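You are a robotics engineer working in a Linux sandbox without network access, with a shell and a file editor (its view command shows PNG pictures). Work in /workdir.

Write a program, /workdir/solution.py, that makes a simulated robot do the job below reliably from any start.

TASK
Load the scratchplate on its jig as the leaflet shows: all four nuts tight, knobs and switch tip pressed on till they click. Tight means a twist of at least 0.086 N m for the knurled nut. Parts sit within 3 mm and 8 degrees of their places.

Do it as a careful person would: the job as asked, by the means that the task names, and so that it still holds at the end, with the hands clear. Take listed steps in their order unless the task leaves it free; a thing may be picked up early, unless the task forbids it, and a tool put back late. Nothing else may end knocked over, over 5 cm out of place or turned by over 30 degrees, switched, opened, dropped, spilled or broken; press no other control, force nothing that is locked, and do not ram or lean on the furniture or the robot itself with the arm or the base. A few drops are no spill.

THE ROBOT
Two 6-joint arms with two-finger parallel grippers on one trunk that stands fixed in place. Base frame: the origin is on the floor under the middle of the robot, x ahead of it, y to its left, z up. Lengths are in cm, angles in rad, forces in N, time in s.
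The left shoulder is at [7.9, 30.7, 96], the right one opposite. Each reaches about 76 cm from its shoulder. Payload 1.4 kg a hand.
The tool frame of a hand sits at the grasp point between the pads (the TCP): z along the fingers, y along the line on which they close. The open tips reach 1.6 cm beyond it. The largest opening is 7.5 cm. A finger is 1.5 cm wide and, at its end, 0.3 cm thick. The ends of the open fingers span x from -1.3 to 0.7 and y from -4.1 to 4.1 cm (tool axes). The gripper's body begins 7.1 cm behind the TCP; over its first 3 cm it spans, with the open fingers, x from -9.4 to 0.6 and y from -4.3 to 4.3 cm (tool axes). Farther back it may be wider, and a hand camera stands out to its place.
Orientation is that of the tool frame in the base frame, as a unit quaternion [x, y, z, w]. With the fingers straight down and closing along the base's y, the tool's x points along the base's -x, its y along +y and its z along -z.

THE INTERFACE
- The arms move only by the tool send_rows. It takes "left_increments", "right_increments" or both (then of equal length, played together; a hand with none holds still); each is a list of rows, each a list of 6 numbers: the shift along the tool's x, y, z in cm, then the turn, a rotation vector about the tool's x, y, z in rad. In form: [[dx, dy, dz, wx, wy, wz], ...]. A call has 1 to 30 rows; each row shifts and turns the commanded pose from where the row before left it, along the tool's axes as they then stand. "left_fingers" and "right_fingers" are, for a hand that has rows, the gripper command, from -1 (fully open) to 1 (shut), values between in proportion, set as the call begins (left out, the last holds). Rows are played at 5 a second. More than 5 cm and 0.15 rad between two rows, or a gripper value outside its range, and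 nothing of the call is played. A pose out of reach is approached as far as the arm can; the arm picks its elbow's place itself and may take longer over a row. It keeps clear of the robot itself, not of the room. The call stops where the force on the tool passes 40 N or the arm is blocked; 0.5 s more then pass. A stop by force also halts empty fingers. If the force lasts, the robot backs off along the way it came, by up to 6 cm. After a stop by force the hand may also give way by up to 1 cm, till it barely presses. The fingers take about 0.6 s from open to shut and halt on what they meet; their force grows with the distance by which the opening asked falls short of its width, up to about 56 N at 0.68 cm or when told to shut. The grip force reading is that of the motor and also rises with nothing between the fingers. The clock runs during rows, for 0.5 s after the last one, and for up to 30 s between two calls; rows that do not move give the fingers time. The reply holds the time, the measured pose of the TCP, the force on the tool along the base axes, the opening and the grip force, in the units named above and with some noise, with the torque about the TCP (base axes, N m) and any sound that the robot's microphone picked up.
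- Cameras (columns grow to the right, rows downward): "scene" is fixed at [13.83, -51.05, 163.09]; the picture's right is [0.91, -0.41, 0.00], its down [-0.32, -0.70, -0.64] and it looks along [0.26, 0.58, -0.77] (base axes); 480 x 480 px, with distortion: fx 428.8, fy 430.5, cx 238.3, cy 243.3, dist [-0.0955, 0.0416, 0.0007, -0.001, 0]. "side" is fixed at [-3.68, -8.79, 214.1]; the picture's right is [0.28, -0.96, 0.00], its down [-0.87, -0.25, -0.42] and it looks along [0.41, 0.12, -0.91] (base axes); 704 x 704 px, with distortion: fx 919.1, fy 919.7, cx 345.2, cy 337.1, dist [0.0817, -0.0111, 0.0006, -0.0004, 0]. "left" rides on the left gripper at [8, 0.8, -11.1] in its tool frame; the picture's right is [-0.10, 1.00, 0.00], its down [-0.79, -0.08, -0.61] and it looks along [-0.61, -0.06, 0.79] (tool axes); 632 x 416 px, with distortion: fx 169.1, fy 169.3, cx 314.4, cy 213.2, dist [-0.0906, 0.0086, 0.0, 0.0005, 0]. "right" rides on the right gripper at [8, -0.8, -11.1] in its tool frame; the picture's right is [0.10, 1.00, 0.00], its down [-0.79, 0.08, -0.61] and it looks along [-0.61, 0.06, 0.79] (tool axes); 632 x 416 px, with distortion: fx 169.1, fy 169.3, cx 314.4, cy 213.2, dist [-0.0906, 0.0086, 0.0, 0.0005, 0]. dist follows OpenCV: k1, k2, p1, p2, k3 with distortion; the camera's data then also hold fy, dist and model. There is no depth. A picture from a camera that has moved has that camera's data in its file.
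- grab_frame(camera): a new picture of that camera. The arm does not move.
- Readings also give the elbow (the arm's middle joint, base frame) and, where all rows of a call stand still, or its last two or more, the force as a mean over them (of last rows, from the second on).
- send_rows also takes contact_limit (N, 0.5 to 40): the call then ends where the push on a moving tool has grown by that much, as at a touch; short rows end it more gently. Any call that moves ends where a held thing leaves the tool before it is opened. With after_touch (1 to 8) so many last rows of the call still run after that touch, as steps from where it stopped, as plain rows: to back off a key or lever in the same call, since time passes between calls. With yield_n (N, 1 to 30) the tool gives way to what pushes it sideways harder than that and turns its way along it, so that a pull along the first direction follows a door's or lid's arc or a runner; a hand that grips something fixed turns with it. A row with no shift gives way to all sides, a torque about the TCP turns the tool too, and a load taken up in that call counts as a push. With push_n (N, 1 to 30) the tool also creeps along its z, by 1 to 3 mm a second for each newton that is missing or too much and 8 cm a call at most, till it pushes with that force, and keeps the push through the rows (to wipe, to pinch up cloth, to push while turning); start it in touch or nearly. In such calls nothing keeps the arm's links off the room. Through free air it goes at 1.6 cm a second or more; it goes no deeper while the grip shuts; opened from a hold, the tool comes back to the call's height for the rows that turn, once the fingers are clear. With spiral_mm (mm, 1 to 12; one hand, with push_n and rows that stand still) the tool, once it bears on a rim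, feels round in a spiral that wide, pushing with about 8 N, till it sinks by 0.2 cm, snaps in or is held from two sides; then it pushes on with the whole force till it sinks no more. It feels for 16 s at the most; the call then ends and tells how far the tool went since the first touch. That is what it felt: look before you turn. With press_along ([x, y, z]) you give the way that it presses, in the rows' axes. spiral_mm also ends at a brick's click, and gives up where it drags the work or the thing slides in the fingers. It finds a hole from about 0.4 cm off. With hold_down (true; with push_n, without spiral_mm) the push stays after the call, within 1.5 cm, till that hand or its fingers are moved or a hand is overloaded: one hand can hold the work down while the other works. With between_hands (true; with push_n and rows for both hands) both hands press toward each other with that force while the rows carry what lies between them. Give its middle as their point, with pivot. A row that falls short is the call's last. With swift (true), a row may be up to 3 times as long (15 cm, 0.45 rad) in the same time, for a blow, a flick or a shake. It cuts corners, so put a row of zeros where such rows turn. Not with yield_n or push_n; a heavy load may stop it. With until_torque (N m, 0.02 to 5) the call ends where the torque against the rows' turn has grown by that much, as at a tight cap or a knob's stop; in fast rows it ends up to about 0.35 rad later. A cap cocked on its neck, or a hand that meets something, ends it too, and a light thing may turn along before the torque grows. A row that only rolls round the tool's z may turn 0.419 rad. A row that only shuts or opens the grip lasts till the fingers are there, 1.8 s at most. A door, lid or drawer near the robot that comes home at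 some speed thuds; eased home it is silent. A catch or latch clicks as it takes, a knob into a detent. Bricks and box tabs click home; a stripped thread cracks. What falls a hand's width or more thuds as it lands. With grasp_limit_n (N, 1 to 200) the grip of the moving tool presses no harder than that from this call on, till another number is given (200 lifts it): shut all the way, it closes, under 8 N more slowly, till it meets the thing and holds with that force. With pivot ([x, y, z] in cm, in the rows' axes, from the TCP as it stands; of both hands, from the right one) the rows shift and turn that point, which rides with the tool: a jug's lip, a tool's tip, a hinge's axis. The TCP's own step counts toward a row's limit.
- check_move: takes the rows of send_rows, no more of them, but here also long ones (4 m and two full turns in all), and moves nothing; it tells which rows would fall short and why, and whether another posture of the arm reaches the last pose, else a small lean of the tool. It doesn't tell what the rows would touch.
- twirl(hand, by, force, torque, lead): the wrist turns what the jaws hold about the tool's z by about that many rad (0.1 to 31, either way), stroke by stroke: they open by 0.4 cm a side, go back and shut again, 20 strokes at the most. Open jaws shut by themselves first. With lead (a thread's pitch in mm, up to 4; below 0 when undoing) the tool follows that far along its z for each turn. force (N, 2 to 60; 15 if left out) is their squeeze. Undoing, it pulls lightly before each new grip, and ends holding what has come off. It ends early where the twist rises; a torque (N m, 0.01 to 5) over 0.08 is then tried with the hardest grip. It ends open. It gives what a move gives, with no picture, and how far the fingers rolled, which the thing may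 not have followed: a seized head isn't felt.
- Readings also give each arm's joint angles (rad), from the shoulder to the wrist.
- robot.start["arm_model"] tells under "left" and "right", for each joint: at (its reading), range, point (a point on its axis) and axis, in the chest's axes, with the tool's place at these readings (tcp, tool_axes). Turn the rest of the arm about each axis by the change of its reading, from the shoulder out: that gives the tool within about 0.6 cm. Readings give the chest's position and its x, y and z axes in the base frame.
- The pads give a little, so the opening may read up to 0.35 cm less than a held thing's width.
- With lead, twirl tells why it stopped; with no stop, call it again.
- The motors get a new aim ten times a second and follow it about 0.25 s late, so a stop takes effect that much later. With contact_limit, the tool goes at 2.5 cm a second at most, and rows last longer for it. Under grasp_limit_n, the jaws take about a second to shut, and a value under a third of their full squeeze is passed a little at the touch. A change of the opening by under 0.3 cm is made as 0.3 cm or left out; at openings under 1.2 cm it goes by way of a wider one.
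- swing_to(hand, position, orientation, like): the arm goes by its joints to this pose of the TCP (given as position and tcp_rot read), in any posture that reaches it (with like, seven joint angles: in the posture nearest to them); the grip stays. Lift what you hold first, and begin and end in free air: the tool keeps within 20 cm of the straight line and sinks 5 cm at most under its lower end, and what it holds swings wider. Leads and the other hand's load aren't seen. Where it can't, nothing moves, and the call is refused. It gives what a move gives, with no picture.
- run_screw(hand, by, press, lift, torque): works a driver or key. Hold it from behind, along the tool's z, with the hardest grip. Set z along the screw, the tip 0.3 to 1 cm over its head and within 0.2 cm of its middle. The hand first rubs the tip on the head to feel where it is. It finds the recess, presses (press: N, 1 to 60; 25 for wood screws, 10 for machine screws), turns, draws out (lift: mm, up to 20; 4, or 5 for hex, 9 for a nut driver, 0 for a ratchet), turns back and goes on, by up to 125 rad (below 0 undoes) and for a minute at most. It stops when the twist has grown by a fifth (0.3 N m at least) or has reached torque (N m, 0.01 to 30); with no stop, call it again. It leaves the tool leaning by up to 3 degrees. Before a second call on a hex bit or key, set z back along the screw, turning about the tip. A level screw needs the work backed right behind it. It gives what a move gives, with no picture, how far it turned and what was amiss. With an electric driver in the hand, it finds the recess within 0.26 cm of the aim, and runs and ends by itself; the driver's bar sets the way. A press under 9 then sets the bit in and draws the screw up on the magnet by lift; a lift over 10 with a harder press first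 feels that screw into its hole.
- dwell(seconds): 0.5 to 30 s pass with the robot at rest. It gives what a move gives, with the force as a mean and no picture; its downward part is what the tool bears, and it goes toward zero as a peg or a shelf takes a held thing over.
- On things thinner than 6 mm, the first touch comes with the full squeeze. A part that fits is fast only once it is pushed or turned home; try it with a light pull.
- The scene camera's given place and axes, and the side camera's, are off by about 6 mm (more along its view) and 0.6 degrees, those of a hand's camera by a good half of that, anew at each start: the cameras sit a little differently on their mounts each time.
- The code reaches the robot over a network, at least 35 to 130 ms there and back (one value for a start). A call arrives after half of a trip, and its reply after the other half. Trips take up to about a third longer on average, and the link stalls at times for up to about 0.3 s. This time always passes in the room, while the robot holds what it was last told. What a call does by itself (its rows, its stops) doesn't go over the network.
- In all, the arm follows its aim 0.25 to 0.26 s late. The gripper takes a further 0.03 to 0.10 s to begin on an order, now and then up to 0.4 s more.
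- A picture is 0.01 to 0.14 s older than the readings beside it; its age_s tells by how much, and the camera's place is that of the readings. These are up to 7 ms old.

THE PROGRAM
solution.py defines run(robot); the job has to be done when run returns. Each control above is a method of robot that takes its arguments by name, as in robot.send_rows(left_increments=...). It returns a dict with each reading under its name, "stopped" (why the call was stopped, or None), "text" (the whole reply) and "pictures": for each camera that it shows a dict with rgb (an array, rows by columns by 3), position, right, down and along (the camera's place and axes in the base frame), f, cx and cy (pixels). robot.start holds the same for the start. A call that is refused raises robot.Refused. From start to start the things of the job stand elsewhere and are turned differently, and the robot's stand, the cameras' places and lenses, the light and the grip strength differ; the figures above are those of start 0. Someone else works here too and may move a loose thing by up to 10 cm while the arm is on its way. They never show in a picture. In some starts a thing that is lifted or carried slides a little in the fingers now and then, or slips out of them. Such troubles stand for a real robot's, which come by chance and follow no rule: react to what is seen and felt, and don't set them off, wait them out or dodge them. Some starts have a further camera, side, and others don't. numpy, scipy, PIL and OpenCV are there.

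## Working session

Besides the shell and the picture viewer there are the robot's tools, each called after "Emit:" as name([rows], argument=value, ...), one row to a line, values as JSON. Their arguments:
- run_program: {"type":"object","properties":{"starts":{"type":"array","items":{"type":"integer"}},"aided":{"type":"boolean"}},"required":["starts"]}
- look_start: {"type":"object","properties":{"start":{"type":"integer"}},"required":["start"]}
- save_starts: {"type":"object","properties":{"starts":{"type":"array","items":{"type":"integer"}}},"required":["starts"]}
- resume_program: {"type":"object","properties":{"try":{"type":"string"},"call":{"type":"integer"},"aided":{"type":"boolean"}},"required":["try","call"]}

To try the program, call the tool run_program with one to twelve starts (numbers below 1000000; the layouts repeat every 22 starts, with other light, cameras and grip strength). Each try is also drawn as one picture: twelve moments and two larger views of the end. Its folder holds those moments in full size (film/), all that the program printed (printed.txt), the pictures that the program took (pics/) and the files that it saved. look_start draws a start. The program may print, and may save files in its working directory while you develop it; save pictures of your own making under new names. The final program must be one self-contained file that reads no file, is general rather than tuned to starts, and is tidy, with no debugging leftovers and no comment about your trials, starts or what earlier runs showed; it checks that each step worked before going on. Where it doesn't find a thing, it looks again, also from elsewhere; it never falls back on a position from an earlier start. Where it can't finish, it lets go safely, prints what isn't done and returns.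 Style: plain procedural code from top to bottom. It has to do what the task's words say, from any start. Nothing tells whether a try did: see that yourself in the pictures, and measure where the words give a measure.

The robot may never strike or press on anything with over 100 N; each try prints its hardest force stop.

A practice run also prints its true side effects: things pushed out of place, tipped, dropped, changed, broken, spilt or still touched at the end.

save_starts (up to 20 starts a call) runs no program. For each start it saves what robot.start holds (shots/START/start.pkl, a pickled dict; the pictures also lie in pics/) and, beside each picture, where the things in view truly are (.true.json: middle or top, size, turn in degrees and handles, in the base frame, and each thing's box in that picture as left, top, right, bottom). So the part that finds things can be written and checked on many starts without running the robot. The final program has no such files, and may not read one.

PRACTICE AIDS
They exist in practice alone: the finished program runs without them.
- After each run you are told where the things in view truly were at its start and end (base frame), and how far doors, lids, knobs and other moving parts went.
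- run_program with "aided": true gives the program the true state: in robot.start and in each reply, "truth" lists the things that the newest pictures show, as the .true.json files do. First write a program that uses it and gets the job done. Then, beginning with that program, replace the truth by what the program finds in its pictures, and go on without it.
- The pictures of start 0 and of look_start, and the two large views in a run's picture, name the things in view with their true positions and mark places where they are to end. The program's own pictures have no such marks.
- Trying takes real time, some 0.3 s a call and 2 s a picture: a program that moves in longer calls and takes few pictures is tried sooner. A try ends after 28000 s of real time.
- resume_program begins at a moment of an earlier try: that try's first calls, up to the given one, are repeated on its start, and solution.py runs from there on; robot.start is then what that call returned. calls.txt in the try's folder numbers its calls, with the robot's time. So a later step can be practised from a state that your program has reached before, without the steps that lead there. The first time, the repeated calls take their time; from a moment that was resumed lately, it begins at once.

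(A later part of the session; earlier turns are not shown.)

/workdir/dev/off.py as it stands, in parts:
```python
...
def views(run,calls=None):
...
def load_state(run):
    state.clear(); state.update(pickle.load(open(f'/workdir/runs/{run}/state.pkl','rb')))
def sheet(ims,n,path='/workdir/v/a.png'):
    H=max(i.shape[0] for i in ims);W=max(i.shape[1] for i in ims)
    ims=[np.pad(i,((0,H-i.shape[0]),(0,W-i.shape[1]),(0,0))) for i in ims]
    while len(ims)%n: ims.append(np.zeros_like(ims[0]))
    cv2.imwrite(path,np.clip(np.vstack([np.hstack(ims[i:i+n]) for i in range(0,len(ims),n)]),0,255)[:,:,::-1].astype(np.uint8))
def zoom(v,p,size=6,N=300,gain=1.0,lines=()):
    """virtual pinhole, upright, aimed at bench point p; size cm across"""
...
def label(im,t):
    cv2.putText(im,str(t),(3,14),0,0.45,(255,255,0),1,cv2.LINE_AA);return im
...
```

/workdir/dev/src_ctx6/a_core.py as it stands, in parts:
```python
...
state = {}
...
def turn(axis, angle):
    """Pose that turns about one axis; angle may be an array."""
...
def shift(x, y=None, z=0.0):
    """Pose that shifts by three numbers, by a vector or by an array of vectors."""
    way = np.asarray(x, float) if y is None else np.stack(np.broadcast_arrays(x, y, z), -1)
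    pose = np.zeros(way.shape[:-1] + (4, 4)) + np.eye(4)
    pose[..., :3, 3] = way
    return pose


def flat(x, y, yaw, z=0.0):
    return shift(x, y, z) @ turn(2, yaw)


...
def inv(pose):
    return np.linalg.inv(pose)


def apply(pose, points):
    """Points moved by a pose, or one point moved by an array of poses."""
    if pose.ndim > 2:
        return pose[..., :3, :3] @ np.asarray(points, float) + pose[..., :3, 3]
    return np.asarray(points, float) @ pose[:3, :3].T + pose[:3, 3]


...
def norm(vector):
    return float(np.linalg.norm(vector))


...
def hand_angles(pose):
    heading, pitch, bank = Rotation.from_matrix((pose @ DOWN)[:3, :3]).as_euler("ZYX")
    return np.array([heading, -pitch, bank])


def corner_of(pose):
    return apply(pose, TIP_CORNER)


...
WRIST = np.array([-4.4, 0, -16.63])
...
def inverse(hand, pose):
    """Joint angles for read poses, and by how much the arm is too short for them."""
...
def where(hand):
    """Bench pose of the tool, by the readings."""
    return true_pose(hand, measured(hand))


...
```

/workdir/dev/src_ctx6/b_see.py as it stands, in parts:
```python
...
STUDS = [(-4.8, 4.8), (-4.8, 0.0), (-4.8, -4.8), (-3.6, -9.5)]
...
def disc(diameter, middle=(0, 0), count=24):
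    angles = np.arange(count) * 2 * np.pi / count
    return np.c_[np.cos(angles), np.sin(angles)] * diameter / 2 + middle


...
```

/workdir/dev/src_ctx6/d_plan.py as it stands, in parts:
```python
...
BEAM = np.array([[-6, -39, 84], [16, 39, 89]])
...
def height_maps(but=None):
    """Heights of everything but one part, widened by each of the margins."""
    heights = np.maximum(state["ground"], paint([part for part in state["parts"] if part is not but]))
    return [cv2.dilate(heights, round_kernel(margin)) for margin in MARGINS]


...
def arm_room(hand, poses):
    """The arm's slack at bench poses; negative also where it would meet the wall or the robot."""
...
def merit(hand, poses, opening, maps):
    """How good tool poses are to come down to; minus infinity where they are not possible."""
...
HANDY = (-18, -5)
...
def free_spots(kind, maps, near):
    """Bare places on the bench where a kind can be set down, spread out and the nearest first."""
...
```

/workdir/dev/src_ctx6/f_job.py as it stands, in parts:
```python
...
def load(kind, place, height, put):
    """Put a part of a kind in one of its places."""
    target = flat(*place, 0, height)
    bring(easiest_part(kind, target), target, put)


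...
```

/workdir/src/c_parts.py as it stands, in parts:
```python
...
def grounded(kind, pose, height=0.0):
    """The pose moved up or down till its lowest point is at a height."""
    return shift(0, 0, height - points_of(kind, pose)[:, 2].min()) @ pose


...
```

```bash
cd /workdir; cat > dev/s4.py <<'E'
exec(open('/workdir/dev/off.py').read())
from scipy.optimize import minimize
import re
D=pickle.load(open('/workdir/runs/022_start18/D.pkl','rb'))
print([ (inverse('left',P)[0].round(2),t[40:90]) for P,t in D if 'at its end' in t][:11])
D=[d for d in D if 'at its end' not in d[1]]
R=np.array([d[0] for d in D]);hit=np.array(['body' in d[1] for d in D])
J=inverse('left',R)[0]
link=shift(apply(R,WRIST))@turn(2,J[:,0])@turn(1,J[:,1:4].sum(1)-np.pi)
def balls():
    b=[(apply(link,p),r) for p,r in (((0,0,0),3.8),((4.5,0,0),4.0),((0,0,7.4),4.5))]
    return b+[(apply(R,(8,0,-11.1)),2.6)]+[(apply(R,(x,y,-8.5)),2.0) for x in (0,-8.5) for y in (-4,4)]+[(apply(R,(0,y,1)),0.7) for y in(-4,4)]
B=balls()
def sd(p,lo,hi):
    d=np.maximum(lo-p,p-hi);return np.linalg.norm(np.maximum(d,0),axis=1)+np.minimum(d.max(1),0)
old=np.min([sd(m,*BEAM)-r-1 for m,r in B[:-2]],0)
print('old: hit but predicted free',(hit&(old>0.5)).sum(),'free but predicted hit',(~hit&(old<0)).sum(),hit.sum())
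def model(x):
    return np.min([np.minimum(sd(m,np.array([-6,-45,x[0]]),x[1:4]),sd(m,np.array([-6,x[4],x[0]]),x[5:8]))-r-dr for (m,r),dr in zip(B,[x[8]]*3+[0]+[x[9]]*4+[x[10]]*2)],0)
def cost(x): return np.log1p(np.exp(np.clip(model(x)*np.where(hit,1,-1)/0.4,-30,8))).sum()+0.1*(x[8:]**2).sum()
best=min((minimize(cost,np.array([84,16,42,89,24,12,36,100,0,0,0.])+np.random.randn(11)*k,method='Powell') for k in(0,1,1,1,2,2)),key=lambda r:r.fun)
m=model(best.x);print(best.x,best.fun,np.sort(m[hit])[-12:],np.sort(m[~hit])[:12])
for i in np.flatnonzero(hit&(m>1)): print(corner_of(R[i]),hand_angles(R[i]),J[i],B[3][0][i],m[i].round(1),D[i][1][70:110])
E
python3 dev/s4.py
```

```text
[(array([ 1.78, -0.29,  2.7 ,  0.78,  0.23,  1.8 ]), ': joint 6 at its end (1 is at the shoulder); short'), (array([-1.23,  0.11,  2.52,  0.74, -0.54, -1.98]), ': joint 6 at its end (1 is at the shoulder); short'), (array([-1.5 ,  0.26,  2.02,  1.01, -0.54, -1.87]), ': joint 6 at its end (1 is at the shoulder); short'), (array([-1.4 ,  0.14,  2.32,  0.84, -0.63, -1.84]), ': joint 6 at its end (1 is at the shoulder); short'), (array([1.65, 0.01, 2.38, 0.79, 0.3 , 1.59]), ': joint 6 at its end (1 is at the shoulder); short'), (array([-1.58, -0.39,  2.28,  1.3 , -0.31, -1.73]), ': joint 4 at its end (1 is at the shoulder); short'), (array([ 1.54, -0.03,  2.84,  0.22,  0.32,  1.68]), ': joint 6 at its end (1 is at the shoulder); short'), (array([1.83, 0.04, 2.67, 0.41, 0.06, 1.31]), ': joint 6 at its end (1 is at the shoulder); short'), (array([-1.52,  0.67,  1.74,  1.02, -0.3 , -1.72]), ': joint 6 at its end (1 is at the shoulder); short'), (array([1.3 , 0.47, 1.81, 1.09, 0.68, 1.92]), ': joint 6 at its end (1 is at the shoulder); short'), (array([1.45, 0.66, 1.5 , 1.33, 0.64, 1.92]), ': joint 6 at its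 end (1 is at the shoulder); short')]
old: hit but predicted free 101 free but predicted hit 20 244
[39.321 15.145 43.753 85.5   17.779  8.793 35.631 98.605  0.029  1.674  1.011] 137.16660310101162 [1.107 1.348 1.351 1.678 1.772 3.01  4.516 4.552 5.218 6.327 6.738 6.825] [-2.179 -1.83  -1.249 -0.869 -0.68  -0.5   -0.451 -0.436 -0.185 -0.15  -0.136 -0.122]
[ 4.211 10.419 91.348] [-2.412 -0.084  0.064] [-1.882 -0.077  2.123  1.136  0.098 -0.53 ] [  8.376  15.238 104.595] 1.8 's body; short by 4.3 cm and 0.262 rad; 
[13.018  5.738 92.69 ] [0.266 0.759 0.   ] [-1.63   0.086  1.959  1.391  0.71   2.007] [-0.593  2.024 96.812] 6.3 's body; short by 0.9 cm and 0.017 rad; 
[ 2.714 -0.174 89.622] [-2.396 -0.002  0.   ] [-1.776  0.3    1.75   1.093  0.001 -0.62 ] [  8.135   4.835 102.333] 3.0 's body; short by 9.1 cm and 0.454 rad; 
[ 3.636 51.828 76.905] [0.729 0.053 0.   ] [ 1.545  0.216  2.448  0.44  -0.039 -0.816] [-2.383 46.457 89.192] 1.7 's body; short by 15.2 cm and 0.314 rad;
[ 4.379  0.122 93.131] [-2.608  0.514  0.   ] [-1.486 -0.041  2.     0.942 -0.459 -1.066] [ 15.306   6.572 100.551] 6.7 's body; short by 0.9 cm and 0.052 rad; 
[ 2.162  4.641 92.875] [-2.684  0.404  0.   ] [-1.634 -0.163  2.101  0.994 -0.348 -1.013] [ 12.744   9.846 101.648] 5.2 's body; short by 0.7 cm and 0.052 rad; 
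[ 9.246 11.588 89.463] [-2.645 -0.481  0.   ] [-1.889  0.159  2.14   1.205  0.323 -0.697] [  9.843  11.912 104.146] 1.3 's body; short by 4.3 cm and 0.314 rad; 
[23.945 29.734 90.184] [ 0.005  0.351 -0.   ] [-0.017 -0.525  2.45   0.865  0.008  0.021] [12.626 29.673 99.561] 1.4 's body; short by 1.0 cm and 0.035 rad; 
[ 5.146  7.27  92.82 ] [-2.927 -0.282  0.   ] [-1.971  0.065  1.991  1.252  0.229 -0.937] [  8.638   8.031 107.077] 4.6 's body; short by 7.9 cm and 0.559 rad; 
[18.64  11.534 90.745] [-1.139  0.652  0.   ] [-0.894 -0.653  2.573  0.584 -0.148 -0.196] [12.949 23.873 96.348] 1.1 's body; short by 2.7 cm and 0.122 rad; 
[ 4.44  2.1  91.18] [-2.543 -0.084 -0.   ] [-1.787  0.234  1.791  1.177  0.057 -0.754] [  9.654   5.657 104.454] 4.5 's body; short by 7.1 cm and 0.401 rad; 
[ 2.908 -5.11  93.193] [-0.21   0.894 -0.   ] [-1.973  0.41   1.581  1.384  0.872  1.871] [-11.308  -2.075  95.371] 6.8 's body; short by 13.0 cm and 0.244 rad;
```

```bash
cd /workdir; cat > dev/s4.py <<'E'
exec(open('/workdir/dev/off.py').read())
from scipy.optimize import minimize
import re
D=pickle.load(open('/workdir/runs/022_start18/D.pkl','rb'))
D=[d for d in D if 'at its end' not in d[1] and 'another' not in d[1]]
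D=[d for d in D if corner_of(d[0])[1]>14 or corner_of(d[0])[0]>14]
R=np.array([d[0] for d in D]);hit=np.array(['body' in d[1] for d in D])
J=inverse('left',R)[0]
link=shift(apply(R,WRIST))@turn(2,J[:,0])@turn(1,J[:,1:4].sum(1)-np.pi)
G=[[apply(link,p) for p in ((0,0,0),(4.5,0,0),(0,0,7.4))],[apply(R,(8.5,0,-11.5))],[apply(R,(x,y,-8.5)) for x in (0,-8.5) for y in (-4,4)],[apply(R,(0,y,0.5)) for y in(-3.5,3.5)],[apply(R,(-3,y,-4)) for y in(-4.5,4.5)]]
def sd(p,lo,hi):
    d=np.maximum(lo-p,p-hi);return np.linalg.norm(np.maximum(d,0),axis=-1)+np.minimum(d.max(-1),0)
G=[np.array(g) for g in G]
def model(x,each=False):
    out=[np.array([sd(g,np.array([-6,-45,x[0]]),x[1:4]).min(0),sd(g,np.array([-6,x[4],80]),x[5:8]).min(0)])-r for g,r in zip(G,[x[8],3.0,x[9],x[10],x[11]])]
    return np.array(out) if each else np.min(out,(0,1))
x0=np.array([80,15,42,86,24,10,36,100,4,2.5,1,2.])
def cost(x): return np.log1p(np.log1p(np.exp(np.clip(model(x)*np.where(hit,1,-1)/0.25,-30,30)))).sum()+0.2*((x-x0)[8:]**2).sum()+0.003*((x-x0)**2).sum()
best=min((minimize(cost,x0+np.random.randn(12)*k,method='Powell') for k in(0,1,1,1,2,2,2,2,2,2)),key=lambda r:r.fun)
m=model(best.x);print(best.x,best.fun,np.sort(m[hit])[-12:],np.sort(m[~hit])[:12],hit.sum())
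E=model(best.x,True);print(np.array([[((E[i,j]==m)&hit).sum() for j in range(2)] for i in range(5)]))
for i in np.flatnonzero(hit&(m>0.6)|~hit&(m<-0.8)): print(corner_of(R[i]),hand_angles(R[i]),J[i],G[1][0][i],m[i].round(1),D[i][1][70:110])
E
python3 dev/s4.py
```

```text
[78.727 15.087 42.607 84.974 24.399  9.565 35.639 98.451  4.     3.361  2.375  2.555] 14.02676935951343 [-0.501 -0.417 -0.352 -0.219 -0.216 -0.135 -0.098 -0.049 -0.039  0.129  0.273  3.255] [-0.091  0.02   0.105  0.136  0.175  0.189  0.233  0.24   0.265  0.326  0.351  0.368] 161
[[ 0  0]
 [ 9 13]
 [25 10]
 [77  4]
 [21  2]]
[ 3.865 19.387 93.418] [-1.703 -0.556  0.   ] [-1.732  0.124  2.079  1.494 -0.015  0.025] [  3.838  19.186 108.714] 3.3 's body; short by 1.1 cm and 0.052 rad; 
```

```bash
cd /workdir; python3 - <<'E'
exec(open('/workdir/dev/off.py').read())
load_state('019_start27')
part=[p for p in state['parts'] if 'home' in p][0];hand='left'
print(part['home'],part['planned'],state['bench'][:3,3])
kind, maps = part["kind"], height_maps(part)
level = grounded(kind, shift(*-part["home"][:2, 3]) @ part["home"])
S=free_spots(kind, maps, HANDY);print(S)
poses = np.array([flat(*spot, yaw) @ level for yaw in np.arange(12) * np.pi / 6 for spot in S])
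tools = poses @ inv(part["planned"])
print(merit(hand, tools, part["width"] + 0.8, maps).reshape(12,-1));print(arm_room(hand,tools).reshape(12,-1))
im=np.dstack([state['bare']*255,np.clip(maps[0]*60,0,255),np.clip(state['ground']*100,0,255)]).astype('u1')[::-1,::-1]
sheet([im],1)
E
```

```text
[[-1.    -0.002 -0.     2.378]
 [ 0.002 -1.     0.     7.592]
 [-0.     0.     1.     2.5  ]
 [ 0.     0.     0.     1.   ]] [[ 0.878 -0.    -0.479  0.767]
 [-0.    -1.     0.    -0.   ]
 [-0.479  0.    -0.878  2.26 ]
 [ 0.     0.     0.     1.   ]] [60.291 22.994 74.   ]
[array([19.5,  5. ]), array([19.5, 11.5]), array([25. ,  7.5]), array([25., 14.]), array([  6. , -47.5]), array([ 18. , -57.5]), array([ 22., -62.])]
[[-inf -inf -inf -inf -inf -inf -inf]
 [-inf -inf -inf -inf -inf -inf -inf]
 [-inf -inf -inf -inf -inf -inf -inf]
 [-inf -inf -inf -inf -inf -inf -inf]
 [-inf -inf -inf -inf -inf -inf -inf]
 [-inf -inf -inf -inf -inf -inf -inf]
 [-inf -inf -inf -inf -inf -inf -inf]
 [-inf -inf -inf -inf -inf -inf -inf]
 [-inf -inf -inf -inf -inf -inf -inf]
 [-inf -inf -inf -inf -inf -inf -inf]
 [-inf -inf -inf -inf -inf -inf -inf]
 [-inf -inf -inf -inf -inf -inf -inf]]
[[-0.858 -0.862 -1.13  -1.145 -1.362 -2.138 -2.438]
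 [-0.922 -0.907 -1.187 -1.185 -1.548 -2.321 -2.622]
 [-1.082 -1.053 -1.341 -1.325 -1.765 -2.539 -2.839]
 [-1.297 -1.264 -1.554 -1.533 -1.94  -2.716 -3.017]
 [-1.493 -1.468 -1.754 -1.741 -2.034 -2.813 -3.113]
 [-1.618 -1.607 -1.885 -1.884 -2.038 -2.819 -3.117]
 [-1.654 -1.658 -1.927 -1.941 -1.953 -2.734 -3.031]
 [-1.601 -1.62  -1.88  -1.907 -1.786 -2.566 -2.862]
 [-1.462 -1.495 -1.746 -1.786 -1.569 -2.349 -2.644]
 [-1.258 -1.299 -1.543 -1.592 -1.376 -2.156 -2.452]
 [-1.047 -1.084 -1.331 -1.376 -1.266 -2.046 -2.345]
 [-0.902 -0.924 -1.181 -1.212 -1.262 -2.04  -2.34 ]]
```

View /workdir/v/a.png

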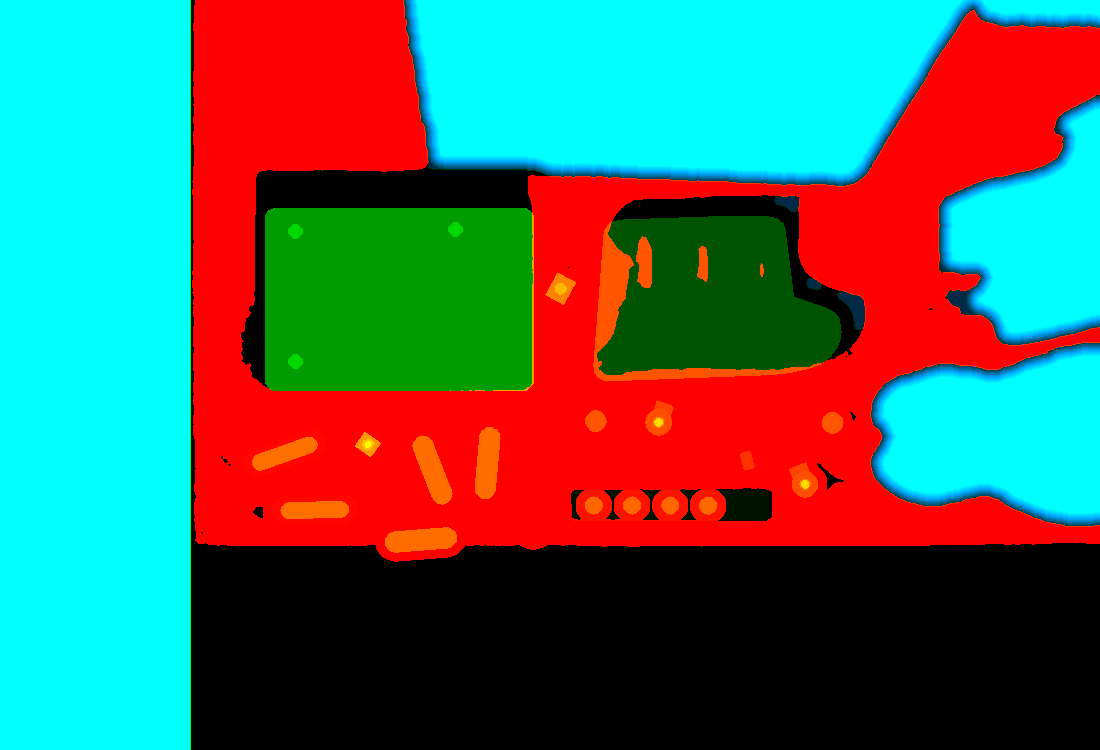

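```bash
cd /workdir; python3 - <<'E'
exec(open('/workdir/dev/off.py').read())
V=views('021_start35',list(range(502,546))+list(range(655,668)))
ims=[]
for v in V:
    s=STUDS[0] if v['call']<600 else STUDS[2]
    L=[(np.c_[disc(.38,s),np.full(24,z)],(255,0,255)) for z in (4.35,5.0,5.96)]
    ims.append(label(zoom(v,[*s,5.6],5.0,300,1.6,L),'%d'%(v['call'])))
print(len(ims));sheet(ims,5)
E
```

```text
15
```

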